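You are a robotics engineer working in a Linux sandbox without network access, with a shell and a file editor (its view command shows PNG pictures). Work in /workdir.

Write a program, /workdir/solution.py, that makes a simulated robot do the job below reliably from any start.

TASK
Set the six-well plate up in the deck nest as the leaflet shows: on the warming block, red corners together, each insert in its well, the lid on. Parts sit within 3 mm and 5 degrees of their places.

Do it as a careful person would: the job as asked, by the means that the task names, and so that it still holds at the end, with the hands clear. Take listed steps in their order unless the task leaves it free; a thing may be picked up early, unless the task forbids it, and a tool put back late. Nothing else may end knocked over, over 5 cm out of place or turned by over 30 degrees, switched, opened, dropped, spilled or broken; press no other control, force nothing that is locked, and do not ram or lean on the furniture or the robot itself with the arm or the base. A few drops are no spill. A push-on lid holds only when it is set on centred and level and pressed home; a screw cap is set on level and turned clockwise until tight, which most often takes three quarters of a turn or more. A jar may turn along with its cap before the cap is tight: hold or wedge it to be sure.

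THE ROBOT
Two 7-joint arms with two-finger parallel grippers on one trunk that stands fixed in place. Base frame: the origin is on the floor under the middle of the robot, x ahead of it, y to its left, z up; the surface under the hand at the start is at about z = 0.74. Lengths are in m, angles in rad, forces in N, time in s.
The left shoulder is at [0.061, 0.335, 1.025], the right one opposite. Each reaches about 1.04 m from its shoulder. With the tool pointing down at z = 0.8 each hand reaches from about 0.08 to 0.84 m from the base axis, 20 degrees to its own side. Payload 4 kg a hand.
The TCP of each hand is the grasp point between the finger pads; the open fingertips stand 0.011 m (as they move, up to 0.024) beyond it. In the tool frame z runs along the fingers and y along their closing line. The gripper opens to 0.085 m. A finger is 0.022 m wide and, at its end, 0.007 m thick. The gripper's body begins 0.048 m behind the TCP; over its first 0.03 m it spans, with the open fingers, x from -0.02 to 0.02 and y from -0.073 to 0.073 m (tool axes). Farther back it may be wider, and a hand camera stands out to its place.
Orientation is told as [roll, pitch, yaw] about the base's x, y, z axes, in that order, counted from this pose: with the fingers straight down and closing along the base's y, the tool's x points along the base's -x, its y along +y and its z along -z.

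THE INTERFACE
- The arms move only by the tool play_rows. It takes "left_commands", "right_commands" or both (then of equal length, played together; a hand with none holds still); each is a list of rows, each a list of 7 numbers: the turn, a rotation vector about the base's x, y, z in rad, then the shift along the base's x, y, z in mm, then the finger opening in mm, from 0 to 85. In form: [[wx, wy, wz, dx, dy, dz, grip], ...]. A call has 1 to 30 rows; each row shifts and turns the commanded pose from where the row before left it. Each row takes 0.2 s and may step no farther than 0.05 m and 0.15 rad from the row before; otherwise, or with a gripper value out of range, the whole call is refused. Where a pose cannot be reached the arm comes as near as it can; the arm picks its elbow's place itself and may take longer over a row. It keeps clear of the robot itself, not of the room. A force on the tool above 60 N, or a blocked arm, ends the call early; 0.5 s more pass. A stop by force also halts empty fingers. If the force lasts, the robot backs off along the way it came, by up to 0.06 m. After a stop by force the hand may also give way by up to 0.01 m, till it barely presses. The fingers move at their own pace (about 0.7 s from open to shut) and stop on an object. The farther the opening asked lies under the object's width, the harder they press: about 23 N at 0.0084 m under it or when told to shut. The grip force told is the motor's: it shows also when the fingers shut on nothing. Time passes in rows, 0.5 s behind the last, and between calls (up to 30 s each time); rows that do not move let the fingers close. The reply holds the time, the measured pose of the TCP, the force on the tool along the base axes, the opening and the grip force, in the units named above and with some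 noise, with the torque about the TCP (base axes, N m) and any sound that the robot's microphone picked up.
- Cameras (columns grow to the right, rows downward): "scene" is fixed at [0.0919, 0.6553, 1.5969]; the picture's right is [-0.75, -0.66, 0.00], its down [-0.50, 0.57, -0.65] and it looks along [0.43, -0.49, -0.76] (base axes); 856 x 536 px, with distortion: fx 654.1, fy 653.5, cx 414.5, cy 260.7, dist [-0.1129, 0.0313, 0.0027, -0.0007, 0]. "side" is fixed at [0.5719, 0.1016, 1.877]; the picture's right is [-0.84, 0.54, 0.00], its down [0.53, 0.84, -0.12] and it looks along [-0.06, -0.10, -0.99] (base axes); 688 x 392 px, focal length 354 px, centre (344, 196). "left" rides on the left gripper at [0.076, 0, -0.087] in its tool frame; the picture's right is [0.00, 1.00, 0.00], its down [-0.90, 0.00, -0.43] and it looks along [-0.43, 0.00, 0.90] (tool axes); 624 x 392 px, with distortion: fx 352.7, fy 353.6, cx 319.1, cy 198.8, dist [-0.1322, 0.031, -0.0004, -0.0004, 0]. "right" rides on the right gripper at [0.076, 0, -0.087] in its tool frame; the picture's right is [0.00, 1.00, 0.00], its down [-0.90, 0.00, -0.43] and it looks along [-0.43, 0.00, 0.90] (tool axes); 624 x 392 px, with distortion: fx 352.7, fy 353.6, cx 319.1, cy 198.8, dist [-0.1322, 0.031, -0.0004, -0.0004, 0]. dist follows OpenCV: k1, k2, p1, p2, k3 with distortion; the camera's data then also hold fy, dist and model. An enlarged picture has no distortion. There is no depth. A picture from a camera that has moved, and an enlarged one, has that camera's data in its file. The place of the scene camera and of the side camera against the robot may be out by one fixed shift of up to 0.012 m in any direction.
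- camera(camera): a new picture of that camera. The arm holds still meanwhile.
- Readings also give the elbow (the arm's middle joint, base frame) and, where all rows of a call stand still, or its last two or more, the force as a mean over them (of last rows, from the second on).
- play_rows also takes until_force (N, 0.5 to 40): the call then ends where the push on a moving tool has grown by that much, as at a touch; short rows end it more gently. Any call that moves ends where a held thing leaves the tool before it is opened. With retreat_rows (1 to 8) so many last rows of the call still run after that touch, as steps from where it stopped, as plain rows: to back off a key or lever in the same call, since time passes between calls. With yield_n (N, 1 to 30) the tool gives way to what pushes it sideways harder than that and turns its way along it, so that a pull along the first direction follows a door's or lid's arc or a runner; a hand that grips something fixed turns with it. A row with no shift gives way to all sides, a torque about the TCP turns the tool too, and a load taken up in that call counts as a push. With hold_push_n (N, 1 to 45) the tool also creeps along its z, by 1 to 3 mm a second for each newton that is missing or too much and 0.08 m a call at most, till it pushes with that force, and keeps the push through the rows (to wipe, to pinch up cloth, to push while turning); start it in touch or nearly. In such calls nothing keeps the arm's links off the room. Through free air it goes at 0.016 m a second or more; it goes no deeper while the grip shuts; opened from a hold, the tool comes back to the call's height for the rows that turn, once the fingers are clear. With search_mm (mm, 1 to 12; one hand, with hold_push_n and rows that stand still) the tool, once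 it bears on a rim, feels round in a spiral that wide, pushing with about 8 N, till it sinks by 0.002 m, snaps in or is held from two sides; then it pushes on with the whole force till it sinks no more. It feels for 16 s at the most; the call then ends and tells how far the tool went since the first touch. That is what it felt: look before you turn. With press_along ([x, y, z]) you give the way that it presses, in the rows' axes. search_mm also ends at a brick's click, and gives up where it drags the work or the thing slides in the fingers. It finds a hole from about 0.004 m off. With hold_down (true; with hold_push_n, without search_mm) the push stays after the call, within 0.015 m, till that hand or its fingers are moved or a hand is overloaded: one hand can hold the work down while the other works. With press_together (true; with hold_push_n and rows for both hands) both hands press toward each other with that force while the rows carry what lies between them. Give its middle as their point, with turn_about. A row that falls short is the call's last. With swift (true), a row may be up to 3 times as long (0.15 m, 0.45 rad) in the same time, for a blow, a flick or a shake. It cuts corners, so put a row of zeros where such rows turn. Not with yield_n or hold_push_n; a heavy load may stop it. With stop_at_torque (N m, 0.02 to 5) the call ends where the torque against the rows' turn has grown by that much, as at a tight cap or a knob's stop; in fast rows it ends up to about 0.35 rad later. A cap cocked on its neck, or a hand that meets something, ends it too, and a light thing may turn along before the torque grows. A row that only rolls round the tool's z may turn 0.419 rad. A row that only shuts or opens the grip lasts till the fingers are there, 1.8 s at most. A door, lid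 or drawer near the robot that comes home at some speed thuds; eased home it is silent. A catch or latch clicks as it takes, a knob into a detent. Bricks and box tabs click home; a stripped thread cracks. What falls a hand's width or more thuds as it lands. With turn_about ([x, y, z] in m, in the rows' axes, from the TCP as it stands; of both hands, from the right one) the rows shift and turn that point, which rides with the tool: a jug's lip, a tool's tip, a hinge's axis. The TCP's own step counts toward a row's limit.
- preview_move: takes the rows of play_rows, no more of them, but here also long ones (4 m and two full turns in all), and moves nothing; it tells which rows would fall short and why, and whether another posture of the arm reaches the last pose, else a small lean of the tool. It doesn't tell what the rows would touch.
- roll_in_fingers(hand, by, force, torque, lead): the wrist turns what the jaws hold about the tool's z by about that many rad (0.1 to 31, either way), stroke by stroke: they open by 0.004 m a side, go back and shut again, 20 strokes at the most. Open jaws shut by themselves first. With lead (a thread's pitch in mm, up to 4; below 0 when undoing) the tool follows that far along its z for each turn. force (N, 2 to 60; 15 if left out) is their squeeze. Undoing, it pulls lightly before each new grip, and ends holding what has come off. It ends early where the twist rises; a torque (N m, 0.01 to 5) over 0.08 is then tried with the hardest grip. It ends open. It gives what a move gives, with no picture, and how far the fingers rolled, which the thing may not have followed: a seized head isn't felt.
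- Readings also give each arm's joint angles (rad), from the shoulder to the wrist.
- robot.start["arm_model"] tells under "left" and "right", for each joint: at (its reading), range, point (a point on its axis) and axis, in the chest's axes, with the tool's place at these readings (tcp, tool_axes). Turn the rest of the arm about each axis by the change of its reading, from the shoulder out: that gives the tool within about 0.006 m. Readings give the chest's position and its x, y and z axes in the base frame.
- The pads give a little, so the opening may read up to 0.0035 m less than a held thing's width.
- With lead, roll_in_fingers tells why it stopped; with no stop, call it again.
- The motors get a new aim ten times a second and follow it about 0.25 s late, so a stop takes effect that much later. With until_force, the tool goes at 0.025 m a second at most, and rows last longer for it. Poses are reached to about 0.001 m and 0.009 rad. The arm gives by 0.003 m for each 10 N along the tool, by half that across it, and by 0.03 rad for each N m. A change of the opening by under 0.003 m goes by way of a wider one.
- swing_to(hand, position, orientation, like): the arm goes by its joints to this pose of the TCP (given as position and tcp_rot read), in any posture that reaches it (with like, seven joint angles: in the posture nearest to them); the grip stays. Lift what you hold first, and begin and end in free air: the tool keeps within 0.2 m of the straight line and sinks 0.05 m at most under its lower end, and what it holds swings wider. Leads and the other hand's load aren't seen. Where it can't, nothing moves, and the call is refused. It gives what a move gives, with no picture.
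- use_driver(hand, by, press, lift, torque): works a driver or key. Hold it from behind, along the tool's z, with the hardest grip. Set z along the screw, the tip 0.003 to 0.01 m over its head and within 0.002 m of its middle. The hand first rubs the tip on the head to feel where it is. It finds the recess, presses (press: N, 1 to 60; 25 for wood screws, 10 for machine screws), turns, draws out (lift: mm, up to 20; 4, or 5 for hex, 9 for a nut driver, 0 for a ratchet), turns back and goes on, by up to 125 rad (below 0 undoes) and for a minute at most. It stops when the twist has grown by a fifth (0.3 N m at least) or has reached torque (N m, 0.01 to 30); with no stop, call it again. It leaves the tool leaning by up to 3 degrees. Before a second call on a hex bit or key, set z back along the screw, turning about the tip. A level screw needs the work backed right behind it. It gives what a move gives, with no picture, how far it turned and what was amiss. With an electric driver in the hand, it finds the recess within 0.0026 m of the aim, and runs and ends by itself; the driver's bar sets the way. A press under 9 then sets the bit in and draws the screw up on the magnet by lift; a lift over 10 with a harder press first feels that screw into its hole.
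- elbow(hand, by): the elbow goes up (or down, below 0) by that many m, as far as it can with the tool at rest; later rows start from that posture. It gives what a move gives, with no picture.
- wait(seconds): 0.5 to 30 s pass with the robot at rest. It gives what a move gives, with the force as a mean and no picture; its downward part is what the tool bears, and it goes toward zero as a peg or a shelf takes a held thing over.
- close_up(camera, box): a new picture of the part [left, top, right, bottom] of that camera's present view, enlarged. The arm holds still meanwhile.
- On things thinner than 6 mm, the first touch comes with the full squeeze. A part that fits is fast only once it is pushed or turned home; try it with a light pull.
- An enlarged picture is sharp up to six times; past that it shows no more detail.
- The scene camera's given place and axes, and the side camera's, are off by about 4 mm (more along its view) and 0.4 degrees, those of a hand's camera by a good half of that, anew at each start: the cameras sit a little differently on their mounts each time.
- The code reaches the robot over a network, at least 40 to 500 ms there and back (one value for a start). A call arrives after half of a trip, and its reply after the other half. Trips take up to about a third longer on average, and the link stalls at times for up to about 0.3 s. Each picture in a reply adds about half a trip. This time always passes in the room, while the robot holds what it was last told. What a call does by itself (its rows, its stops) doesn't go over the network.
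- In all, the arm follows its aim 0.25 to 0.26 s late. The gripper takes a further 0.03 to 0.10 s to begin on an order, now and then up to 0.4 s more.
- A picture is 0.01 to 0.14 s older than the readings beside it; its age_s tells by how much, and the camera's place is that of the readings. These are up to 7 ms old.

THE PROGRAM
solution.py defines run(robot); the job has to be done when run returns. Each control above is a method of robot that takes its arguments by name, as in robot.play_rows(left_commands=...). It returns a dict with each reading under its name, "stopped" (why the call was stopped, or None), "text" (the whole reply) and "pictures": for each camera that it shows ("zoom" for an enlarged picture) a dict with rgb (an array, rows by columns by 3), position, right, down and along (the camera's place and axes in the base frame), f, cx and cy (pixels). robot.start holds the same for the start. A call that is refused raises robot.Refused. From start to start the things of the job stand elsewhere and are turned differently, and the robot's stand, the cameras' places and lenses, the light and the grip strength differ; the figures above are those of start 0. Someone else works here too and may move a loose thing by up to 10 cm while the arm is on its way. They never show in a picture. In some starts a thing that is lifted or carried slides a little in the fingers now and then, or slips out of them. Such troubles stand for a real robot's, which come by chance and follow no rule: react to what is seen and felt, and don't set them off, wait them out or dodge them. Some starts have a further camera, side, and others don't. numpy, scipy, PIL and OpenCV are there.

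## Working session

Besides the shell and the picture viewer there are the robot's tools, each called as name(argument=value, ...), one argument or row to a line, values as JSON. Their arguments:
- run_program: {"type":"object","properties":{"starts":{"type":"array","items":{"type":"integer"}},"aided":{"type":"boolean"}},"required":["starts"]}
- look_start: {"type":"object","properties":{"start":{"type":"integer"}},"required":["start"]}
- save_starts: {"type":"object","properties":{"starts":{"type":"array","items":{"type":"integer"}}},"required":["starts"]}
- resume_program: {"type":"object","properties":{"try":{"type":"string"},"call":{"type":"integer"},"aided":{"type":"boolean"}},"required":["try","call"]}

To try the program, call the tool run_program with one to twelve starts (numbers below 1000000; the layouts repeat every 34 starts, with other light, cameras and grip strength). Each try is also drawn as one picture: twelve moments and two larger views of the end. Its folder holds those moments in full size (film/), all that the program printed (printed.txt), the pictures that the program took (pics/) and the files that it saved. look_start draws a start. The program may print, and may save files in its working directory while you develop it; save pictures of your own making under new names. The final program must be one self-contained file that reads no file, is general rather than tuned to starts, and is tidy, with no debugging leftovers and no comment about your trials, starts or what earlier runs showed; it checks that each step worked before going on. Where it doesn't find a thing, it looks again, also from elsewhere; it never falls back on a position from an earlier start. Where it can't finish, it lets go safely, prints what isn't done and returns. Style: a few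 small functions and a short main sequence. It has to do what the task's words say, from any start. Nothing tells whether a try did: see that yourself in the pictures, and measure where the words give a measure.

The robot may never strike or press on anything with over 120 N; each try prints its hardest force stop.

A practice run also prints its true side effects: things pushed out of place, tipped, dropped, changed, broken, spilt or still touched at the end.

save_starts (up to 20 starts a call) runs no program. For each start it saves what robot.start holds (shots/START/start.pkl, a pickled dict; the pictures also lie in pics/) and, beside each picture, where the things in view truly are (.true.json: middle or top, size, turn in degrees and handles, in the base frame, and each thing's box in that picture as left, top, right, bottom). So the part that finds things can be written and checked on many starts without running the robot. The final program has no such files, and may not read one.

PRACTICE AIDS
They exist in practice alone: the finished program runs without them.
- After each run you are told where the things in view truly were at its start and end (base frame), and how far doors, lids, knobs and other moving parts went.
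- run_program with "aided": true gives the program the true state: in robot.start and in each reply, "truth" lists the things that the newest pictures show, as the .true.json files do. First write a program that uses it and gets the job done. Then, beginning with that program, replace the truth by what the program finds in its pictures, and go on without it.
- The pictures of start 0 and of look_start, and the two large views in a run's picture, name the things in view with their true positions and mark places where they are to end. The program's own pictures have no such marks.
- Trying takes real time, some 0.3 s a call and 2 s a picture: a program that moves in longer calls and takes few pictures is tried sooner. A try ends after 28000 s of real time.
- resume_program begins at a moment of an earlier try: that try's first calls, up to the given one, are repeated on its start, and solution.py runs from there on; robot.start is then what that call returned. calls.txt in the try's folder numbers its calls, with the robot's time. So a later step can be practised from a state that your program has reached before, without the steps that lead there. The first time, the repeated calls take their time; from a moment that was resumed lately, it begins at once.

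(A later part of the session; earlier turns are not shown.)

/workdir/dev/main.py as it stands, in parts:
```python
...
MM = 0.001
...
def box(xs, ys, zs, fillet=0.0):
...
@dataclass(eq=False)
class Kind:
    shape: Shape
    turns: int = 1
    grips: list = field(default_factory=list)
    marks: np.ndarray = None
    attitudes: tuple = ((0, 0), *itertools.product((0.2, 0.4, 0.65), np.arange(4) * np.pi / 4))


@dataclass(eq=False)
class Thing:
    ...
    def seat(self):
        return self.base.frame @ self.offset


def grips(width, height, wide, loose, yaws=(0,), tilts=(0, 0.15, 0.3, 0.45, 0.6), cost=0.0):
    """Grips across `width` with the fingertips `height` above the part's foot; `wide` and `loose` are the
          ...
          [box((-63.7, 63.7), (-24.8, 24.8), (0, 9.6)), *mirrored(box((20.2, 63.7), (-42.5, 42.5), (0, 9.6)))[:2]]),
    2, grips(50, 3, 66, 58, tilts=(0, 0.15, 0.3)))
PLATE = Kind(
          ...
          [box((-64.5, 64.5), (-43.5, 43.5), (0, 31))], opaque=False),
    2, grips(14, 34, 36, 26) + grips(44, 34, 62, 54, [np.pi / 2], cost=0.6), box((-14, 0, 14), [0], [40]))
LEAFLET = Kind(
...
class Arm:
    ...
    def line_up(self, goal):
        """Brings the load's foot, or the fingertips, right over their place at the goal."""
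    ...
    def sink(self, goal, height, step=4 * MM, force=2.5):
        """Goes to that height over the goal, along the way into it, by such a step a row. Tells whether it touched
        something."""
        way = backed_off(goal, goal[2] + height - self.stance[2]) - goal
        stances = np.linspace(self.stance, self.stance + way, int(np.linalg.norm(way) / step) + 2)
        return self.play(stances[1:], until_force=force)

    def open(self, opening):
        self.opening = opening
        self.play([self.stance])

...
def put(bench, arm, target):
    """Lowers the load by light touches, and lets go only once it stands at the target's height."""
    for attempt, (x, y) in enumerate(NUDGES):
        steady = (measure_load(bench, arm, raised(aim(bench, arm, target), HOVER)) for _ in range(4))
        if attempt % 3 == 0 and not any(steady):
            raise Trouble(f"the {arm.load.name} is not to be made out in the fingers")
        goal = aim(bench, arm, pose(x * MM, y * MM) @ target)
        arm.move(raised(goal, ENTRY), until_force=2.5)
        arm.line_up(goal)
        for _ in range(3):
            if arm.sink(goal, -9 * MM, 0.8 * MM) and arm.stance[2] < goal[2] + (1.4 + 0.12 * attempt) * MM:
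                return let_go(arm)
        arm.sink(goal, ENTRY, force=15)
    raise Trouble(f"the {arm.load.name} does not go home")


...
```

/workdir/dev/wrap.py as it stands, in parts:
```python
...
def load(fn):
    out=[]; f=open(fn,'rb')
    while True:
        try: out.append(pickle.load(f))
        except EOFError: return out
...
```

View /workdir/dev/a.png

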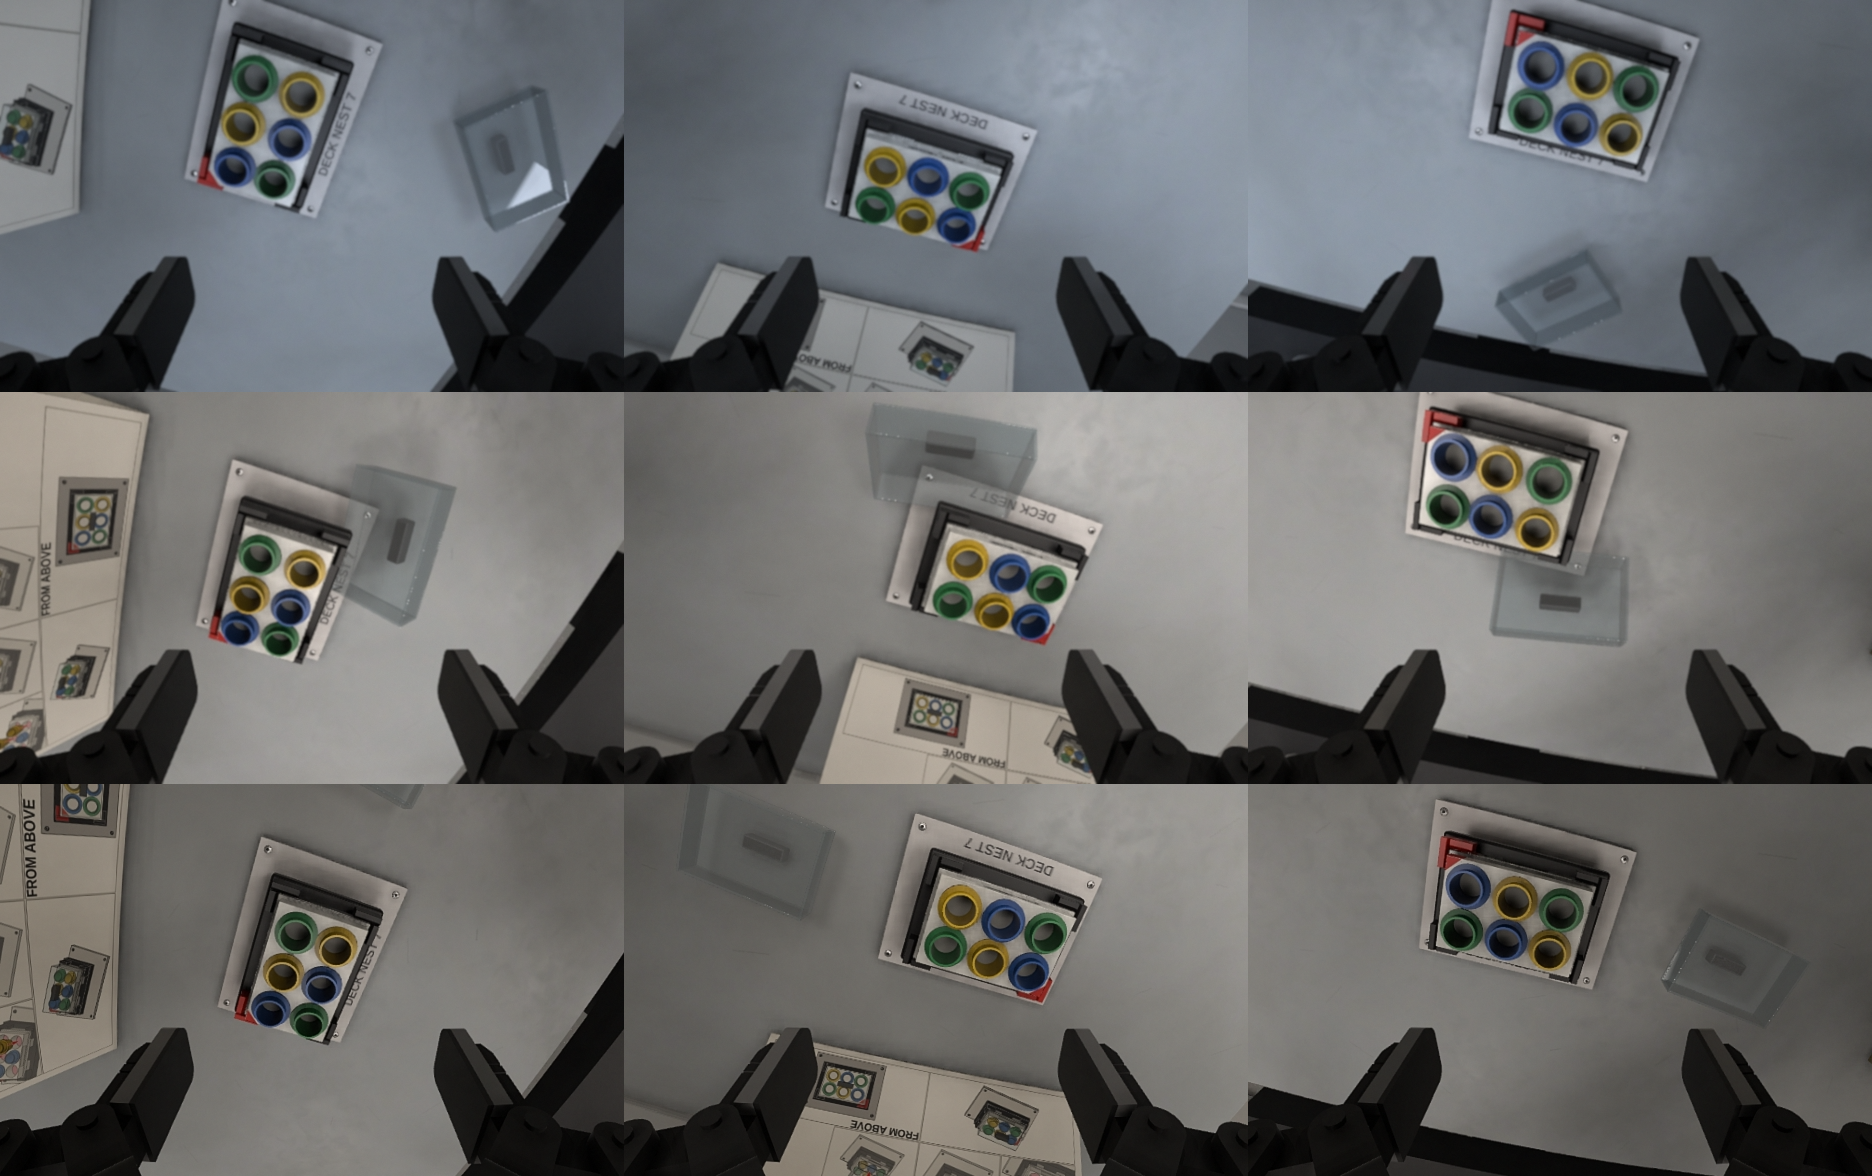

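```bash
cd /workdir/dev; sed -n '1,/PLAN plate/p' ../runs/027_start45/log.txt | cut -c1-220; echo; sed -n '/found lid/,$p' ../runs/027_start38/log.txt | cut -c1-220; sed -n '/PLAN blue insert/,/found blue/p' ../runs/027_start38/log.txt | cut -c1-220 | head -20
```

```text
[1 0]   swing left [ 439.7  490.7 1030.1   -0.2    0.0   80.2] [-0.394, 0.269, 0.014, 1.595, -0.007, 1.279, 2.152]
[2 0]   swing right [ 440.5 -489.8 1030.2    0.1    0.2  -80.1] [-0.117, 0.274, 0.374, 1.602, -0.101, 1.288, 2.25]
[61 15]   sink None touch [ 1.0 -0.6  0.0  0.2  0.1  0.2] [-0.7, 0.1, 0.3] [-0.01, -0.01, 0.0]
[62 20] calibrated 0.68 (610.0,20.2,740.0 y-90.0 t0.0) ['(817.9,-1.2,740.0 y-89.0 t0.0)', '(811.4,-730.3,740.0 y-89.9 t0.0)']
[62 46] parts war(525.8,344.4,740.0 y52.1 t0.0) pla(696.5,299.0,740.0 y7.0 t0.0) blu(372.8,-222.4,740.0 y9.6 t0.0) blu(753.5,-11.5,740.0 y5.6 t0.0) yel(606.5,-248.9,740.0 y5.5 t0.0) yel(493.5,152.4,740.0 y0.3 t0.0) gre(5
[62 46] PLAN warming block (525.8,344.4,740.0 y52.1 t0.0) left cost 0.38 0.0 50 [525.8 344.4 763.9   0.0   0.0 232.1] -> (610.0,20.2,786.0 y-90.0 t0.0)
[65 46]   measure warming block 0.74 (525.6,344.9,740.0 y52.1 t0.0) d [-0.2  0.5 -0.0] err[-0.4 -0.1 -0.2] t0
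[75 48]   load 0.81 shift 1.8 [ 0.3 -0.8 -1.1] gap 49.8 err[-0.0 -0.1  0.7] t0  t0.9)
[79 48]   sink 2 touch [-0.2 -0.4  2.0 -0.3 -0.1 -0.2] [0.0, -0.1, -2.3] [-0.03, -0.02, 0.0]
[80 48]   sink 2 touch [-0.1 -0.4  2.1 -0.2 -0.1 -0.2] [0.2, 0.7, -2.6] [-0.05, 0.0, -0.03]
[81 48]   sink 2 touch [ 0.0 -0.4  2.0 -0.2 -0.1 -0.2] [-0.6, 0.2, -0.7] [-0.08, 0.04, 0.01]
[84 48]   sink 0 touch [ 0.4 -0.3  2.6  0.2  0.0  0.2] [-0.1, -0.6, -1.6] [-0.04, -0.04, 0.02]
[85 48]   sink 0 touch [ 0.4 -0.6  2.6  0.2  0.0  0.2] [-0.3, -0.9, -2.5] [-0.12, -0.05, -0.03]
[86 48]   sink 0 touch [-0.1 -0.6  2.6  0.2  0.0  0.2] [0.1, 1.0, -1.2] [-0.06, -0.03, -0.03]
[95 48]   sink 6 touch [-0.1  0.5 12.2  0.2  0.1 -0.2] [-0.1, 0.1, -2.8] [0.03, 0.02, 0.04]
[96 48]   sink 6 touch [-0.1  0.2  2.0 -0.2  0.0 -0.0] [-1.5, 0.0, -2.4] [-0.01, 0.0, 0.07]
[97 48]   sink 6 touch [-0.1  0.2  2.2 -0.2  0.0 -0.0] [-1.0, 0.5, -1.3] [0.02, 0.07, 0.1]
[104 49]   load 0.82 shift 0.0 [0.0 0.0 0.0] gap 49.8 err[ 0.6 -0.5  1.0] t1  t0.1)
[110 49]   sink 4 touch [ 0.2 -1.0 12.1 -0.2  0.1  0.0] [1.1, 0.0, -2.5] [0.0, 0.0, 0.02]
[111 49]   sink 4 touch [-0.1  0.3  2.5  0.3  0.1 -0.0] [1.0, -0.6, -2.4] [-0.04, 0.0, 0.01]
[112 49]   sink 4 touch [ 0.3 -0.4  2.7  0.3  0.1 -0.0] [0.2, 0.5, -1.7] [-0.05, -0.03, -0.06]
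[116 49]   sink 1 touch [ 0.8 -0.5  2.0 -0.3  0.0 -0.0] [-0.4, 0.2, -2.4] [-0.04, -0.02, -0.01]
[117 49]   sink 1 touch [ 0.8 -0.4  2.0 -0.3  0.0 -0.0] [-0.8, 0.0, -1.7] [-0.06, -0.06, 0.02]
[118 49]   sink 1 touch [ 0.8 -0.5  2.0 -0.3  0.0 -0.0] [0.9, -0.3, -1.9] [-0.04, -0.03, 0.01]
[121 49]   sink 0 touch [ 0.1 -0.1  2.6  0.2  0.1 -0.0] [0.0, 0.7, -1.2] [-0.06, -0.1, 0.0]
[122 49]   sink 0 touch [ 0.2 -0.2  2.6  0.2  0.0 -0.0] [0.1, 0.9, -1.5] [-0.07, -0.02, 0.02]
[123 49]   sink 0 touch [ 0.4  0.1  2.6  0.2  0.1 -0.0] [-1.4, -0.7, -2.0] [-0.07, -0.09, 0.01]
[130 51]   load 0.83 shift 0.2 [-0.1  0.0  0.0] gap 49.8 err[-0.4 -0.0  0.9] t1  t0.2)
[132 51]   sink 0 touch [ 0.1 -0.6 15.2  0.2  0.1 -0.0] [-0.3, 0.6, -2.0] [-0.04, -0.04, -0.07]
[133 51]   sink 0 touch [-0.2 -0.6 14.7  0.2  0.1 -0.0] [-1.2, -0.5, -3.1] [0.02, 0.04, 0.02]
[134 51]   sink 0 touch [-0.3 -0.9 10.0  0.2  0.1 -0.0] [0.3, 0.1, -2.4] [-0.04, -0.04, 0.02]
[140 51]   sink 3 touch [ 0.1  0.5 14.5 -0.2  0.2 -0.1] [0.1, -0.3, -2.4] [0.02, 0.05, -0.02]
[141 51]   sink 3 touch [ 0.1  0.5 13.9 -0.2  0.2 -0.0] [1.0, 0.2, -3.4] [0.02, -0.06, 0.07]
[142 51]   sink 3 touch [ 0.4 -0.4 14.2 -0.2  0.3 -0.1] [0.4, -0.3, -0.7] [0.0, 0.02, 0.05]
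[149 51]   sink 4 touch [ 0.1 -0.3 14.5 -0.1 -0.2 -0.1] [-0.7, 0.4, -1.8] [-0.12, -0.01, -0.04]
[150 51]   sink 4 touch [ 0.1 -0.3 14.5 -0.1 -0.3 -0.2] [-1.1, 0.0, -1.7] [-0.05, -0.03, -0.03]
[151 51]   sink 4 touch [ 0.0 -0.2 14.4 -0.1 -0.3 -0.2] [-0.5, 0.3, -2.0] [-0.03, -0.01, -0.02]
[158 53]   load 0.84 shift 0.2 [0.1 0.0 0.0] gap 49.8 err[-0.1  0.0  0.9] t1  t0.2)
[164 53]   sink 4 touch [ 0.4 -1.2  2.2  0.1  0.1 -0.2] [1.0, 0.5, -0.8] [-0.08, -0.08, 0.04]
[167 53]   let go [609.7  20.4 863.4   1.3   0.1 269.9]
[170 53]   measure warming block 0.68 (609.3,20.4,786.0 y-90.1 t0.0) d [-0.6  0.1  0.0] err[ 0.3 -0.6 -0.2] t0
[170 53]   seated [1, 0, 0, 0, 0, 0, 0, 0, 0]
[170 53] PLAN plate (696.5,299.0,740.0 y7.0 t0.0) left cost 0.29 0.0 80.5 [696.5 299.0 760.2  -0.0   0.0 187.0] -> (610.0,20.2,796.0 y-90.0 t0.0)

[433 568] found lid (656.7,44.3,816.2 y-83.4 t14.0) err[ 0.4 -0.0  0.3] t14
[433 568] PLAN lid (656.7,44.3,816.2 y-83.4 t14.0) left cost 1.58 0.0 14 [651.3  31.3 872.6  13.0  -5.5  95.2] -> (659.7,69.7,802.1 y-89.7 t0.0)
[436 569]   measure lid 0.6 (656.4,44.2,816.2 y-83.3 t14.0) d [-0.2 -0.1 -0.0] err[ 0.2 -0.2  0.3] t14
[447 573]   load 0.45 shift 0.8 [0.3 0.2 0.3] gap 14.1 err[ 0.0  0.1 -0.1] t1  t0.5)
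[452 574]   sink 3 touch [ 0.3 -0.4 14.4 -0.1  0.2 -0.1] [-0.2, 0.5, 0.2] [-0.03, -0.03, 0.0]
[453 574]   sink 3 touch [ 0.5 -0.6 14.2  0.0  0.2 -0.1] [-0.3, -0.1, 1.2] [0.09, -0.03, -0.01]
[454 574]   sink 3 touch [ 0.7  0.3 13.0  0.3  0.0  0.0] [0.5, -0.4, -0.2] [0.02, 0.02, 0.03]
[459 574]   sink 2 touch [-0.3 -0.3 14.1 -0.2 -0.2  0.0] [-1.6, 0.1, 0.7] [0.0, 0.0, -0.05]
[460 574]   sink 2 touch [-0.7  0.5 13.7 -0.2 -0.2  0.0] [0.3, -0.9, 0.1] [0.02, -0.03, 0.02]
[461 574]   sink 2 touch [-0.4  0.4 13.7 -0.2 -0.2  0.0] [-1.7, -0.1, 0.8] [0.0, -0.06, -0.01]
[465 574]   sink 1 touch [ 1.0 -1.0 13.3  0.3  0.0  0.0] [0.7, 1.2, 0.1] [0.02, -0.01, 0.0]
[466 574]   sink 1 touch [ 1.0 -0.4  0.2  0.2 -0.1  0.0] [-0.1, -0.3, 0.9] [-0.07, -0.05, -0.04]
[469 574]   let go [660.7  67.5 913.5   0.4  -0.1  90.3]
[472 574]   measure lid 0.66 (661.2,69.3,802.1 y-89.7 t0.0) d [ 1.5 -0.4  0.0] err[ 0.2 -0.7 -0.0] t0
[472 574]   seated [1, 1, 1, 1, 1, 1, 1, 1, 1]
[473 574] PRINT The plate is set up.
[188 269] PLAN blue insert (506.1,-304.7,740.1 y9.2 t0.0) right cost 0.01 0.0 28.5 [ 506.1 -304.7  781.6    0.0    0.0  -80.8] -> (535.0,-155.0,740.1 y9.2 t0.0)
[192 269]   measure blue insert 0.82 (505.8,-304.5,740.1 y8.8 t0.0) d [-0.2  0.2 -0.0] err[-0.2  0.5  0.0] t0
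[201 271]   load 0.74 shift 0.6 [-0.1  0.2  0.3] gap 28.9 err[-0.5  0.2 -0.2] t0  t0.3)
[208 271]   sink 5 touch [ 0.3 -0.5 -0.4  0.1  0.2 -0.2] [-0.1, 0.2, 0.5] [-0.02, -0.02, 0.0]
[211 271]   let go [ 535.8 -154.6  834.9   -0.2    0.1  -81.1]
[212 272] PLAN blue insert (535.0,-155.0,740.1 y9.2 t0.0) left cost 0.58 0.0 28.5 [ 535.0 -155.0  781.6    0.0   -0.0   39.2] -> (679.1,108.9,801.1 y-89.7 t0.0)
[217 272]   measure blue insert 0.75 (535.3,-155.6,740.1 y9.6 t0.0) d [ 0.3 -0.6 -0.0] err[ 0.3 -0.6  0.0] t0
[224 272] PRINT Trying again: the fingers did not get the blue insert.
[237 273]   measure blue insert 0.61 (629.0,-45.2,740.1 y3.0 t0.0) d [ 0.2 -0.1 -0.0] err[-0.0 -0.2  0.0] t0
[237 274]   measure yellow insert 0.69 (612.9,-115.7,740.1 y3.0 t0.0) d [-0.1  0.0 -0.0] err[-0.1  0.3  0.0] t0
[237 274]   measure green insert 0.61 (574.5,-220.5,740.1 y-0.5 t0.0) d [ 0.0 -0.1 -0.0] err[ 0.5 -0.5  0.0] t0
[237 275]   measure green insert 0.6 (484.4,-248.9,740.1 y8.0 t0.0) d [ 0.1 -0.0 -0.0] err[0.4 0.1 0.0] t0
[237 275]   measure lid 0.5 (791.0,-228.5,740.1 y156.3 t0.0) d [-0.1 -0.2  0.0] err[-0.0  0.5 -0.0] t0
[237 275]   lost []
[237 292]   search 3 4 1 0.67 0.67 (562.5,-105.2,739.3 y1.8 t1.5) err[ 0.3  0.5 -0.8] t0
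[246 308]   search 3 4 10 0.77 0.77 (562.2,-105.7,739.5 y-59.2 t0.3) err[ 0.3  0.4 -0.6] t0
[246 309] found blue insert (562.3,-105.6,739.5 y-59.4 t0.0) err[ 0.3  0.4 -0.6] t0
[246 309] PLAN blue insert (562.3,-105.6,739.5 y-59.4 t0.0) left cost 0.69 0.0 28.5 [ 562.3 -105.6  781.0   -0.0    0.0  180.6] -> (679.1,108.9,801.1 y-89.7 t0.0)
[250 310]   measure blue insert 0.75 (562.1,-105.5,739.5 y-59.4 t0.0) d [-0.3  0.0  0.0] err[ 0.1  0.5 -0.6] t0
[261 311]   load 0.72 shift 0.8 [-0.6 -0.2  0.0] gap 28.4 err[ 0.0  0.8 -0.8] t0  t0.2)
```

```bash
cd /workdir/dev; cat > th.py <<'EOF'
import glob,re,collections,numpy as np
H=collections.defaultdict(list); F=collections.defaultdict(list); N=collections.defaultdict(list)
for fn in sorted(glob.glob('/workdir/runs/02[0-9]*/log.txt')):
    kind=None; cur=[]
    for l in open(fn):
        if '] PLAN' in l:
            kind=l.split('PLAN ')[1].split(' (')[0].split()[-1]; cur=[]
            if float(l.split('-> (')[1].split(',')[2].split()[0])<745 if '->' in l else True: kind=None
        elif 'sink' in l and 'touch' in l and kind:
            cur.append(float(re.findall(r'-?\d+\.\d+',l.split('touch')[1])[2]))
        elif 'let go' in l and kind and cur:
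            H[kind]+=cur[:-1]; F[kind].append(cur[-1]); N[kind].append(len(cur)); cur=[]
for k in F:
    print(k,'final',np.percentile(F[k],[0,5,25,50,75,95,100]).round(1),len(F[k]),'taps',sorted(N[k])[-10:]); print('   blocked',sorted(H[k]))
EOF
python th.py
```

```text
block final [-0.3 -0.1  0.2  0.3  0.6  1.1  2.2] 28 taps [2, 2, 3, 4, 5, 6, 14, 24, 28, 28]
   blocked [-0.2, -0.2, -0.2, -0.1, -0.1, -0.0, -0.0, -0.0, 0.0, 0.1, 0.1, 0.2, 0.2, 0.2, 0.2, 0.2, 0.3, 0.3, 0.4, 0.4, 0.4, 0.4, 0.4, 0.5, 0.5, 0.6, 0.6, 0.7, 1.4, 1.5, 2.0, 2.0, 2.0, 2.0, 2.0, 2.0, 2.0, 2.1, 2.2, 2.2, 2.2, 2.5, 2.5, 2.6, 2.6, 2.6, 2.6, 2.6, 2.6, 2.7, 3.4, 3.4, 3.4, 3.9, 4.0, 4.4, 4.9, 5.4, 5.5, 5.7, 5.7, 6.0, 7.0, 8.0, 8.5, 8.9, 10.0, 11.4, 11.5, 12.0, 12.1, 12.1, 12.1, 12.2, 12.5, 12.5, 12.5, 12.7, 12.7, 12.8, 12.8, 12.9, 12.9, 13.0, 13.0, 13.1, 13.1, 13.2, 13.2, 13.3, 13.3, 13.3, 13.4, 13.5, 13.5, 13.9, 13.9, 13.9, 14.0, 14.0, 14.2, 14.4, 14.5, 14.5, 14.5, 14.5, 14.7, 15.2]
plate final [-0.9 -0.9 -0.7 -0.4 -0.2  0.5  1.3] 26 taps [1, 1, 1, 1, 1, 1, 1, 1, 2, 2]
   blocked [1.5, 2.3]
insert final [-2.  -0.9 -0.5 -0.2 -0.   0.8  1.5] 142 taps [3, 3, 4, 4, 4, 4, 4, 7, 7, 7]
   blocked [1.5, 1.7, 1.7, 1.8, 1.8, 1.8, 1.8, 1.9, 1.9, 1.9, 1.9, 1.9, 2.0, 2.0, 2.0, 2.1, 2.2, 2.2, 2.3, 2.3, 2.3, 2.3, 2.3, 2.3, 2.3, 2.4, 2.4, 2.4, 2.4, 2.4, 2.5, 2.6, 2.7, 2.7, 2.7, 2.8, 2.8, 2.8, 2.9, 2.9, 3.0, 3.0, 3.1, 4.2]
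lid final [-0.3 -0.3 -0.1  0.2  0.4  0.7  1.1] 18 taps [2, 2, 2, 2, 4, 4, 5, 8, 21, 28]
   blocked [-0.3, -0.3, -0.2, -0.2, -0.2, -0.2, -0.2, -0.2, -0.2, -0.2, -0.2, -0.1, -0.1, -0.1, -0.0, -0.0, -0.0, 0.1, 0.1, 0.3, 0.4, 12.9, 13.0, 13.0, 13.0, 13.1, 13.3, 13.4, 13.5, 13.5, 13.5, 13.5, 13.5, 13.6, 13.6, 13.6, 13.6, 13.6, 13.6, 13.7, 13.7, 13.7, 13.7, 13.7, 13.7, 13.7, 13.7, 13.8, 13.8, 13.8, 13.8, 13.8, 13.8, 13.8, 13.8, 13.8, 13.8, 13.9, 13.9, 13.9, 14.0, 14.1, 14.1, 14.1, 14.1, 14.2, 14.2, 14.3, 14.3, 14.4, 14.5, 14.6]
```

```bash
cd /workdir/dev; python - <<'EOF'
s=open('main.py').read()
def rep(a,b):
    global s
    assert s.count(a)==1,(s.count(a),a)
    s=s.replace(a,b)
rep('''class Kind:
    shape: Shape
''','''class Kind:
    """It looks the same at `turns` turns about its z, shows its tint at `marks`, may come to rest in `attitudes`
    (tilt, side), and is home when it touches within `leeway` mm of its seat."""
    shape: Shape
''')
rep('''np.arange(4) * np.pi / 4))
''','''np.arange(4) * np.pi / 4))
    leeway: float = 1.4
''')
rep('''    2, grips(50, 3, 66, 58, tilts=(0, 0.15, 0.3)))''','''    2, grips(50, 3, 66, 58, tilts=(0, 0.15, 0.3)), leeway=3.0)''')
rep('''box((-14, 0, 14), [0], [40]))''','''box((-14, 0, 14), [0], [40]),
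    leeway=3.0)''')
rep('''        arm.line_up(goal)
        for _ in range(3):
            if arm.sink(goal, -9 * MM, 0.8 * MM) and arm.stance[2] < goal[2] + (1.4 + 0.12 * attempt) * MM:
''','''        arm.line_up(goal)
        leeway = (arm.load.kind.leeway + 0.15 * attempt) * MM
        for _ in range(3):
            if arm.sink(goal, -9 * MM, 0.8 * MM) and arm.stance[2] < goal[2] + leeway:
''')
open('main.py','w').write(s)
EOF
awk 'length>120' main.py; python -c "import main"; cp solution_wrap.py ../solution.py; cat ../solution.py
```

```text
import sys; sys.path.insert(0,'/workdir/dev')
from wrap import *
import importlib, main as m
def run(robot):
    importlib.reload(m); r=Rec(robot); instrument(m,r); m.run(r)
```

run_program(
  starts=[53,54,55,56,57,68,69,70,71,72,73,74],
  aided=true,
)

```text
start 53: the program ran to its end; ended at 724 s after 302 calls; force stops 0; side effects: none; picture: runs/028_start53/film.png
truly, at the start (base frame, m): warming block middle [0.437, 0.192, 0.745], turned -158.0 degrees; six-well plate middle [0.706, 0.244, 0.75], turned -92.0 degrees; blue well insert middle [0.775, -0.267, 0.753], turned -43.0 degrees; yellow well insert middle [0.603, -0.111, 0.753], turned -54.0 degrees; green well insert middle [0.486, -0.191, 0.753], turned -165.0 degrees; green well insert middle [0.761, -0.154, 0.753], turned 82.0 degrees; blue well insert middle [0.531, -0.131, 0.753], turned -2.0 degrees; yellow well insert middle [0.509, 0.028, 0.753], turned -84.0 degrees; deep lid middle [0.893, -0.24, 0.764], turned 165.0 degrees; cracked shelf middle [0.674, -0.517, 0.757], turned -178.0 degrees; shelf middle [0.625, -0.721, 0.882], turned -90.0 degrees; new shelf middle [0.625, -0.721, 0.847], turned -90.0 degrees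; shelf middle [0.625, -0.721, 0.812], turned -90.0 degrees; shelf middle [0.625, -0.721, 0.777], turned -90.0 degrees
truly, at the end (base frame, m): warming block middle [0.661, 0.02, 0.791], turned -90.0 degrees; six-well plate middle [0.661, 0.021, 0.806], turned -90.0 degrees; blue well insert middle [0.641, 0.021, 0.814], turned -11.0 degrees; yellow well insert middle [0.68, 0.022, 0.814], turned -16.0 degrees; green well insert middle [0.68, -0.019, 0.814], turned 105.0 degrees; green well insert middle [0.641, 0.06, 0.814], turned 172.0 degrees; blue well insert middle [0.681, 0.061, 0.814], turned 1.0 degrees; yellow well insert middle [0.642, -0.018, 0.814], turned -95.0 degrees; deep lid middle [0.661, 0.021, 0.826], turned -90.0 degrees; shelf middle [0.625, -0.721, 0.882], turned -90.0 degrees; cracked shelf middle [0.674, -0.517, 0.757], turned -178.0 degrees; new shelf middle [0.625, -0.721, 0.847], turned -90.0 degrees; shelf middle [0.625, -0.721, 0.812], turned -90.0 degrees; shelf middle [0.625, -0.721, 0.777], turned -90.0 degrees
302 The plate is set up.

start 54: the program ran to its end; ended at 773 s after 319 calls; force stops 0; side effects: none; picture: runs/028_start54/film.png
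truly, at the start (base frame, m): warming block middle [0.545, 0.242, 0.745], turned 0.0 degrees; six-well plate middle [0.769, 0.238, 0.75], turned -116.0 degrees; blue well insert middle [0.629, -0.139, 0.753], turned 112.0 degrees; yellow well insert middle [0.804, -0.035, 0.753], turned -85.0 degrees; green well insert middle [0.539, 0.09, 0.753], turned 118.0 degrees; green well insert middle [0.7, -0.381, 0.753], turned -163.0 degrees; blue well insert middle [0.511, -0.178, 0.753], turned 36.0 degrees; yellow well insert middle [0.612, 0.141, 0.753], turned 173.0 degrees; deep lid middle [0.733, -0.234, 0.764], turned -10.0 degrees
truly, at the end (base frame, m): warming block middle [0.66, 0.021, 0.791], turned -90.0 degrees; six-well plate middle [0.661, 0.02, 0.806], turned -90.0 degrees; blue well insert middle [0.68, 0.059, 0.814], turned 113.0 degrees; yellow well insert middle [0.68, 0.02, 0.814], turned -158.0 degrees; green well insert middle [0.68, -0.019, 0.814], turned 92.0 degrees; green well insert middle [0.641, 0.059, 0.814], turned -105.0 degrees; blue well insert middle [0.642, 0.021, 0.814], turned -24.0 degrees; yellow well insert middle [0.641, -0.018, 0.814], turned 177.0 degrees; deep lid middle [0.661, 0.02, 0.826], turned 90.0 degrees; shelf middle [0.625, -0.721, 0.882], turned -90.0 degrees; cracked shelf middle [0.674, -0.517, 0.757], turned -178.0 degrees; new shelf middle [0.625, -0.721, 0.847], turned -90.0 degrees; shelf middle [0.625, -0.721, 0.812], turned -90.0 degrees; shelf middle [0.625, -0.721, 0.777], turned -90.0 degrees
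319 The plate is set up.

start 55: the program ran to its end; ended at 684 s after 305 calls; force stops 0; side effects: none; picture: runs/028_start55/film.png
truly, at the start (base frame, m): warming block middle [0.692, 0.36, 0.745], turned 113.0 degrees; six-well plate middle [0.738, 0.147, 0.75], turned -84.0 degrees; blue well insert middle [0.484, -0.12, 0.753], turned 47.0 degrees; yellow well insert middle [0.494, -0.338, 0.753], turned -91.0 degrees; green well insert middle [0.742, 0.019, 0.753], turned -121.0 degrees; green well insert middle [0.53, -0.264, 0.753], turned -106.0 degrees; blue well insert middle [0.523, -0.188, 0.753], turned 125.0 degrees; yellow well insert middle [0.494, 0.104, 0.753], turned -49.0 degrees; deep lid middle [0.694, -0.131, 0.764], turned 157.0 degrees; cracked shelf middle [0.624, -0.467, 0.757], turned -178.0 degrees
truly, at the end (base frame, m): warming block middle [0.61, 0.069, 0.791], turned 90.0 degrees; six-well plate middle [0.611, 0.071, 0.806], turned -90.0 degrees; blue well insert middle [0.592, 0.07, 0.814], turned 15.0 degrees; yellow well insert middle [0.63, 0.072, 0.814], turned 176.0 degrees; green well insert middle [0.629, 0.031, 0.814], turned -78.0 degrees; green well insert middle [0.591, 0.11, 0.814], turned 152.0 degrees; blue well insert middle [0.63, 0.111, 0.814], turned 112.0 degrees; yellow well insert middle [0.591, 0.032, 0.814], turned 49.0 degrees; deep lid middle [0.611, 0.071, 0.826], turned 90.0 degrees; shelf middle [0.575, -0.671, 0.882], turned -90.0 degrees; new shelf middle [0.575, -0.671, 0.847], turned -90.0 degrees; shelf middle [0.575, -0.671, 0.812], turned -90.0 degrees; cracked shelf middle [0.624, -0.467, 0.757], turned -178.0 degrees; shelf middle [0.575, -0.671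, 0.777], turned -90.0 degrees
305 The plate is set up.

start 56: the program ran to its end; ended at 852 s after 358 calls; force stops 0; side effects: none; picture: runs/028_start56/film.png
truly, at the start (base frame, m): warming block middle [0.375, 0.287, 0.745], turned 163.0 degrees; six-well plate middle [0.66, 0.307, 0.75], turned -19.0 degrees; blue well insert middle [0.648, -0.122, 0.753], turned 103.0 degrees; yellow well insert middle [0.714, 0.104, 0.753], turned 104.0 degrees; green well insert middle [0.341, -0.003, 0.753], turned 174.0 degrees; green well insert middle [0.743, -0.081, 0.753], turned 100.0 degrees; blue well insert middle [0.46, 0.093, 0.753], turned -109.0 degrees; yellow well insert middle [0.491, -0.103, 0.753], turned -129.0 degrees; deep lid middle [0.739, -0.238, 0.764], turned 144.0 degrees
truly, at the end (base frame, m): warming block middle [0.61, 0.07, 0.791], turned 90.0 degrees; six-well plate middle [0.609, 0.07, 0.806], turned -90.0 degrees; blue well insert middle [0.589, 0.07, 0.814], turned 58.0 degrees; yellow well insert middle [0.629, 0.069, 0.814], turned -170.0 degrees; green well insert middle [0.59, 0.108, 0.814], turned 61.0 degrees; green well insert middle [0.629, 0.03, 0.814], turned 106.0 degrees; blue well insert middle [0.628, 0.108, 0.814], turned -150.0 degrees; yellow well insert middle [0.59, 0.03, 0.814], turned -134.0 degrees; deep lid middle [0.61, 0.07, 0.826], turned 90.0 degrees; shelf middle [0.575, -0.671, 0.882], turned -90.0 degrees; new shelf middle [0.575, -0.671, 0.847], turned -90.0 degrees; shelf middle [0.575, -0.671, 0.812], turned -90.0 degrees; cracked shelf middle [0.624, -0.467, 0.757], turned -178.0 degrees; shelf middle [0.575, -0.671, 0.777], turned -90.0 degrees
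116 Trying again: the fingers did not get the blue insert.
280 Trying again: the green insert slipped out of the fingers.
358 The plate is set up.

start 57: the program ran to its end; ended at 698 s after 305 calls; force stops 0; side effects: none; picture: runs/028_start57/film.png
truly, at the start (base frame, m): warming block middle [0.502, 0.171, 0.745], turned 117.0 degrees; six-well plate middle [0.708, 0.232, 0.75], turned 171.0 degrees; blue well insert middle [0.579, -0.223, 0.753], turned -97.0 degrees; yellow well insert middle [0.557, -0.29, 0.753], turned -99.0 degrees; green well insert middle [0.762, 0.005, 0.753], turned 145.0 degrees; green well insert middle [0.509, -0.007, 0.753], turned -136.0 degrees; blue well insert middle [0.57, -0.403, 0.753], turned 128.0 degrees; yellow well insert middle [0.608, -0.16, 0.753], turned 98.0 degrees; deep lid middle [0.738, -0.245, 0.764], turned -71.0 degrees; cracked shelf middle [0.624, -0.567, 0.757], turned -178.0 degrees
truly, at the end (base frame, m): warming block middle [0.609, -0.03, 0.791], turned 90.0 degrees; six-well plate middle [0.61, -0.03, 0.806], turned -90.0 degrees; blue well insert middle [0.591, -0.029, 0.814], turned -141.0 degrees; yellow well insert middle [0.63, -0.029, 0.814], turned -102.0 degrees; green well insert middle [0.591, 0.011, 0.814], turned -115.0 degrees; green well insert middle [0.63, -0.069, 0.814], turned -139.0 degrees; blue well insert middle [0.631, 0.009, 0.814], turned 128.0 degrees; yellow well insert middle [0.592, -0.068, 0.814], turned 99.0 degrees; deep lid middle [0.611, -0.03, 0.826], turned -90.0 degrees; cracked shelf middle [0.624, -0.567, 0.757], turned -178.0 degrees; shelf middle [0.575, -0.771, 0.882], turned -90.0 degrees; new shelf middle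 [0.575, -0.771, 0.847], turned -90.0 degrees; shelf middle [0.575, -0.771, 0.812], turned -90.0 degrees; shelf middle [0.575, -0.771, 0.777], turned -90.0 degrees
259 Trying again: the lid is no longer where it was.
305 The plate is set up.

start 68: the program ran to its end; ended at 558 s after 294 calls; force stops 0; side effects: none; picture: runs/028_start68/film.png
truly, at the start (base frame, m): warming block middle [0.42, 0.334, 0.745], turned -82.0 degrees; six-well plate middle [0.604, 0.407, 0.75], turned -43.0 degrees; blue well insert middle [0.513, -0.095, 0.753], turned 131.0 degrees; yellow well insert middle [0.452, 0.092, 0.753], turned -159.0 degrees; green well insert middle [0.439, -0.26, 0.753], turned -6.0 degrees; green well insert middle [0.664, 0.03, 0.753], turned -92.0 degrees; blue well insert middle [0.439, 0.019, 0.753], turned -2.0 degrees; yellow well insert middle [0.571, -0.003, 0.753], turned 128.0 degrees; deep lid middle [0.668, -0.249, 0.764], turned 59.0 degrees; cracked shelf middle [0.574, -0.417, 0.757], turned -178.0 degrees; leaflet middle [0.818, 0.201, 0.873], turned -89.0 degrees; shelf middle [0.525, -0.621, 0.882], turned -90.0 degrees; new shelf middle [0.525, -0.621, 0.847], turned -90.0 degrees; shelf middle [0.525, -0.621, 0.812], turned -90.0 degrees; shelf middle [0.525, -0.621, 0.777], turned -90.0 degrees
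truly, at the end (base frame, m): warming block middle [0.56, 0.12, 0.791], turned -90.0 degrees; six-well plate middle [0.559, 0.121, 0.806], turned -90.0 degrees; blue well insert middle [0.54, 0.121, 0.814], turned 153.0 degrees; yellow well insert middle [0.579, 0.12, 0.814], turned 161.0 degrees; green well insert middle [0.538, 0.16, 0.814], turned 87.0 degrees; green well insert middle [0.579, 0.082, 0.814], turned -168.0 degrees; blue well insert middle [0.578, 0.16, 0.814], turned 2.0 degrees; yellow well insert middle [0.54, 0.083, 0.814], turned 119.0 degrees; deep lid middle [0.56, 0.121, 0.826], turned 90.0 degrees; shelf middle [0.525, -0.621, 0.882], turned -90.0 degrees; new shelf middle [0.525, -0.621, 0.847], turned -90.0 degrees; shelf middle [0.525, -0.621, 0.812], turned -90.0 degrees; shelf middle [0.525, -0.621, 0.777], turned -90.0 degrees; cracked shelf middle [0.574, -0.417, 0.757], turned -178.0 degrees
294 The plate is set up.

start 69: the program ran to its end; ended at 764 s after 355 calls; force stops 0; side effects: none; picture: runs/028_start69/film.png
truly, at the start (base frame, m): warming block middle [0.422, 0.089, 0.745], turned -73.0 degrees; six-well plate middle [0.587, 0.204, 0.75], turned 56.0 degrees; blue well insert middle [0.669, -0.004, 0.753], turned 17.0 degrees; yellow well insert middle [0.378, -0.249, 0.753], turned 53.0 degrees; green well insert middle [0.421, -0.047, 0.753], turned 169.0 degrees; green well insert middle [0.441, -0.112, 0.753], turned -123.0 degrees; blue well insert middle [0.553, -0.187, 0.753], turned 42.0 degrees; yellow well insert middle [0.338, -0.341, 0.753], turned -63.0 degrees; deep lid middle [0.772, -0.299, 0.764], turned -162.0 degrees; cracked shelf middle [0.574, -0.567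, 0.757], turned -178.0 degrees; leaflet middle [0.846, 0.01, 0.873], turned -82.0 degrees
truly, at the end (base frame, m): warming block middle [0.561, -0.03, 0.791], turned -90.0 degrees; six-well plate middle [0.559, -0.029, 0.806], turned -90.0 degrees; blue well insert middle [0.58, 0.01, 0.814], turned 22.0 degrees; yellow well insert middle [0.54, -0.069, 0.814], turned 171.0 degrees; green well insert middle [0.541, 0.009, 0.814], turned -99.0 degrees; green well insert middle [0.579, -0.068, 0.814], turned -122.0 degrees; blue well insert middle [0.54, -0.03, 0.814], turned -12.0 degrees; yellow well insert middle [0.579, -0.031, 0.814], turned -107.0 degrees; deep lid middle [0.559, -0.029, 0.826], turned -90.0 degrees; cracked shelf middle [0.574, -0.567, 0.757], turned -178.0 degrees; shelf middle [0.525, -0.771, 0.882], turned -90.0 degrees; new shelf middle [0.525, -0.771, 0.847], turned -90.0 degrees; shelf middle [0.525, -0.771, 0.812], turned -90.0 degrees; shelf middle [0.525, -0.771, 0.777], turned -90.0 degrees
75 Trying again: the warming block slipped out of the fingers.
355 The plate is set up.

start 70: the program ran to its end; ended at 946 s after 371 calls; force stops 0; side effects: none; picture: runs/028_start70/film.png
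truly, at the start (base frame, m): warming block middle [0.538, 0.185, 0.745], turned 110.0 degrees; six-well plate middle [0.692, 0.15, 0.75], turned -97.0 degrees; blue well insert middle [0.451, -0.086, 0.753], turned 138.0 degrees; yellow well insert middle [0.768, -0.009, 0.753], turned -102.0 degrees; green well insert middle [0.563, -0.134, 0.753], turned 94.0 degrees; green well insert middle [0.543, -0.001, 0.753], turned 25.0 degrees; blue well insert middle [0.716, -0.414, 0.753], turned -77.0 degrees; yellow well insert middle [0.48, -0.003, 0.753], turned 95.0 degrees; deep lid middle [0.725, -0.271, 0.764], turned -138.0 degrees
truly, at the end (base frame, m): warming block middle [0.66, -0.029, 0.791], turned 90.0 degrees; six-well plate middle [0.66, -0.03, 0.806], turned -90.0 degrees; blue well insert middle [0.679, 0.009, 0.814], turned 142.0 degrees; yellow well insert middle [0.679, -0.03, 0.814], turned -153.0 degrees; green well insert middle [0.641, 0.008, 0.814], turned 110.0 degrees; green well insert middle [0.679, -0.07, 0.814], turned -49.0 degrees; blue well insert middle [0.641, -0.03, 0.814], turned -107.0 degrees; yellow well insert middle [0.639, -0.07, 0.814], turned -169.0 degrees; deep lid middle [0.66, -0.031, 0.826], turned -90.0 degrees; cracked shelf middle [0.674, -0.567, 0.757], turned -178.0 degrees; shelf middle [0.625, -0.771, 0.882], turned -90.0 degrees; new shelf middle [0.625, -0.771, 0.847], turned -90.0 degrees; shelf middle [0.625, -0.771, 0.812], turned -90.0 degrees; shelf middle [0.625, -0.771, 0.777], turned -90.0 degrees
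98 Trying again: the plate slipped out of the fingers.
151 Trying again: the fingers did not get the blue insert.
371 The plate is set up.

start 71: the program ran to its end; ended at 771 s after 334 calls; force stops 0; side effects: none; picture: runs/028_start71/film.png
truly, at the start (base frame, m): warming block middle [0.493, 0.253, 0.745], turned -156.0 degrees; six-well plate middle [0.687, 0.096, 0.75], turned 90.0 degrees; blue well insert middle [0.771, -0.266, 0.753], turned -73.0 degrees; yellow well insert middle [0.502, -0.355, 0.753], turned -134.0 degrees; green well insert middle [0.491, -0.238, 0.753], turned 61.0 degrees; green well insert middle [0.421, 0.013, 0.753], turned -165.0 degrees; blue well insert middle [0.58, -0.151, 0.753], turned -167.0 degrees; yellow well insert middle [0.341, -0.067, 0.753], turned -147.0 degrees; deep lid middle [0.676, -0.115, 0.764], turned -81.0 degrees; cracked shelf middle [0.574, -0.467, 0.757], turned -178.0 degrees
truly, at the end (base frame, m): warming block middle [0.56, 0.07, 0.791], turned -90.0 degrees; six-well plate middle [0.56, 0.07, 0.806], turned -90.0 degrees; blue well insert middle [0.578, 0.11, 0.814], turned -54.0 degrees; yellow well insert middle [0.579, 0.071, 0.814], turned -139.0 degrees; green well insert middle [0.54, 0.108, 0.814], turned 16.0 degrees; green well insert middle [0.58, 0.03, 0.814], turned 38.0 degrees; blue well insert middle [0.539, 0.069, 0.814], turned 178.0 degrees; yellow well insert middle [0.541, 0.031, 0.814], turned -144.0 degrees; deep lid middle [0.559, 0.07, 0.826], turned -90.0 degrees; shelf middle [0.525, -0.671, 0.882], turned -90.0 degrees; new shelf middle [0.525, -0.671, 0.847], turned -90.0 degrees; cracked shelf middle [0.574, -0.467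, 0.757], turned -178.0 degrees; shelf middle [0.525, -0.671, 0.812], turned -90.0 degrees; shelf middle [0.525, -0.671, 0.777], turned -90.0 degrees
230 Trying again: the green insert is no longer where it was.
334 The plate is set up.

start 72: the program ran to its end; ended at 692 s after 304 calls; force stops 0; side effects: none; picture: runs/028_start72/film.png
truly, at the start (base frame, m): warming block middle [0.445, 0.129, 0.745], turned -97.0 degrees; six-well plate middle [0.613, 0.399, 0.75], turned 77.0 degrees; blue well insert middle [0.506, -0.305, 0.753], turned -99.0 degrees; yellow well insert middle [0.613, -0.116, 0.753], turned -163.0 degrees; green well insert middle [0.484, -0.249, 0.753], turned -179.0 degrees; green well insert middle [0.574, -0.22, 0.753], turned 85.0 degrees; blue well insert middle [0.629, -0.045, 0.753], turned -34.0 degrees; yellow well insert middle [0.724, -0.051, 0.753], turned 139.0 degrees; deep lid middle [0.791, -0.229, 0.764], turned 156.0 degrees; cracked shelf middle [0.674, -0.467, 0.757], turned -178.0 degrees; shelf middle [0.625, -0.671, 0.882], turned -90.0 degrees; new shelf middle [0.625, -0.671, 0.847], turned -90.0 degrees; shelf middle [0.625, -0.671, 0.812], turned -90.0 degrees; shelf middle [0.625, -0.671, 0.777], turned -90.0 degrees
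truly, at the end (base frame, m): warming block middle [0.66, 0.07, 0.791], turned -90.0 degrees; six-well plate middle [0.66, 0.07, 0.806], turned -90.0 degrees; blue well insert middle [0.679, 0.108, 0.814], turned -119.0 degrees; yellow well insert middle [0.68, 0.069, 0.814], turned -91.0 degrees; green well insert middle [0.679, 0.031, 0.814], turned -124.0 degrees; green well insert middle [0.64, 0.109, 0.814], turned -17.0 degrees; blue well insert middle [0.64, 0.069, 0.814], turned -79.0 degrees; yellow well insert middle [0.641, 0.03, 0.814], turned 141.0 degrees; deep lid middle [0.66, 0.07, 0.826], turned -90.0 degrees; shelf middle [0.625, -0.671, 0.882], turned -90.0 degrees; new shelf middle [0.625, -0.671, 0.847], turned -90.0 degrees; shelf middle [0.625, -0.671, 0.812], turned -90.0 degrees; cracked shelf middle [0.674, -0.467, 0.757], turned -178.0 degrees; shelf middle [0.625, -0.671, 0.777], turned -90.0 degrees
304 The plate is set up.

start 73: the program ran to its end; ended at 731 s after 335 calls; force stops 0; side effects: none; picture: runs/028_start73/film.png
truly, at the start (base frame, m): warming block middle [0.616, 0.214, 0.745], turned 110.0 degrees; six-well plate middle [0.758, 0.221, 0.75], turned -69.0 degrees; blue well insert middle [0.414, -0.113, 0.753], turned -23.0 degrees; yellow well insert middle [0.488, 0.103, 0.753], turned -150.0 degrees; green well insert middle [0.587, -0.396, 0.753], turned -119.0 degrees; green well insert middle [0.782, -0.155, 0.753], turned 57.0 degrees; blue well insert middle [0.681, -0.169, 0.753], turned 52.0 degrees; yellow well insert middle [0.528, -0.073, 0.753], turned -4.0 degrees; deep lid middle [0.8, -0.033, 0.764], turned -86.0 degrees; cracked shelf middle [0.674, -0.517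, 0.757], turned -178.0 degrees
truly, at the end (base frame, m): warming block middle [0.66, 0.021, 0.791], turned 90.0 degrees; six-well plate middle [0.66, 0.02, 0.806], turned -90.0 degrees; blue well insert middle [0.68, 0.06, 0.814], turned -19.0 degrees; yellow well insert middle [0.64, -0.019, 0.814], turned -141.0 degrees; green well insert middle [0.641, 0.059, 0.814], turned -55.0 degrees; green well insert middle [0.68, -0.019, 0.814], turned 90.0 degrees; blue well insert middle [0.641, 0.021, 0.814], turned -9.0 degrees; yellow well insert middle [0.679, 0.019, 0.814], turned 88.0 degrees; deep lid middle [0.661, 0.02, 0.826], turned -90.0 degrees; shelf middle [0.625, -0.721, 0.882], turned -90.0 degrees; cracked shelf middle [0.674, -0.517, 0.757], turned -178.0 degrees; new shelf middle [0.625, -0.721, 0.847], turned -90.0 degrees; shelf middle [0.625, -0.721, 0.812], turned -90.0 degrees; shelf middle [0.625, -0.721, 0.777], turned -90.0 degrees
194 Trying again: the yellow insert is no longer where it was.
335 The plate is set up.

start 74: the program ran to its end; ended at 723 s after 329 calls; force stops 0; side effects: none; picture: runs/028_start74/film.png
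truly, at the start (base frame, m): warming block middle [0.317, 0.273, 0.745], turned 117.0 degrees; six-well plate middle [0.488, 0.339, 0.75], turned 64.0 degrees; blue well insert middle [0.403, -0.048, 0.753], turned 89.0 degrees; yellow well insert middle [0.665, 0.002, 0.753], turned 35.0 degrees; green well insert middle [0.615, -0.133, 0.753], turned -24.0 degrees; green well insert middle [0.471, -0.072, 0.753], turned -140.0 degrees; blue well insert middle [0.441, -0.227, 0.753], turned 147.0 degrees; yellow well insert middle [0.676, 0.16, 0.753], turned -56.0 degrees; deep lid middle [0.648, -0.271, 0.764], turned -114.0 degrees; cracked shelf middle [0.574, -0.467, 0.757], turned -178.0 degrees; leaflet middle [0.873, 0.075, 0.873], turned -90.0 degrees
truly, at the end (base frame, m): warming block middle [0.56, 0.07, 0.791], turned 90.0 degrees; six-well plate middle [0.561, 0.07, 0.806], turned -90.0 degrees; blue well insert middle [0.542, 0.069, 0.814], turned 3.0 degrees; yellow well insert middle [0.58, 0.069, 0.814], turned -85.0 degrees; green well insert middle [0.541, 0.108, 0.814], turned 20.0 degrees; green well insert middle [0.579, 0.03, 0.814], turned 170.0 degrees; blue well insert middle [0.581, 0.109, 0.814], turned 144.0 degrees; yellow well insert middle [0.541, 0.029, 0.814], turned -136.0 degrees; deep lid middle [0.56, 0.069, 0.826], turned -90.0 degrees; shelf middle [0.525, -0.671, 0.882], turned -90.0 degrees; new shelf middle [0.525, -0.671, 0.847], turned -90.0 degrees; cracked shelf middle [0.574, -0.467, 0.757], turned -178.0 degrees; shelf middle [0.525, -0.671, 0.812], turned -90.0 degrees; shelf middle [0.525, -0.671, 0.777], turned -90.0 degrees
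166 Trying again: the yellow insert is no longer where it was.
329 The plate is set up.
```

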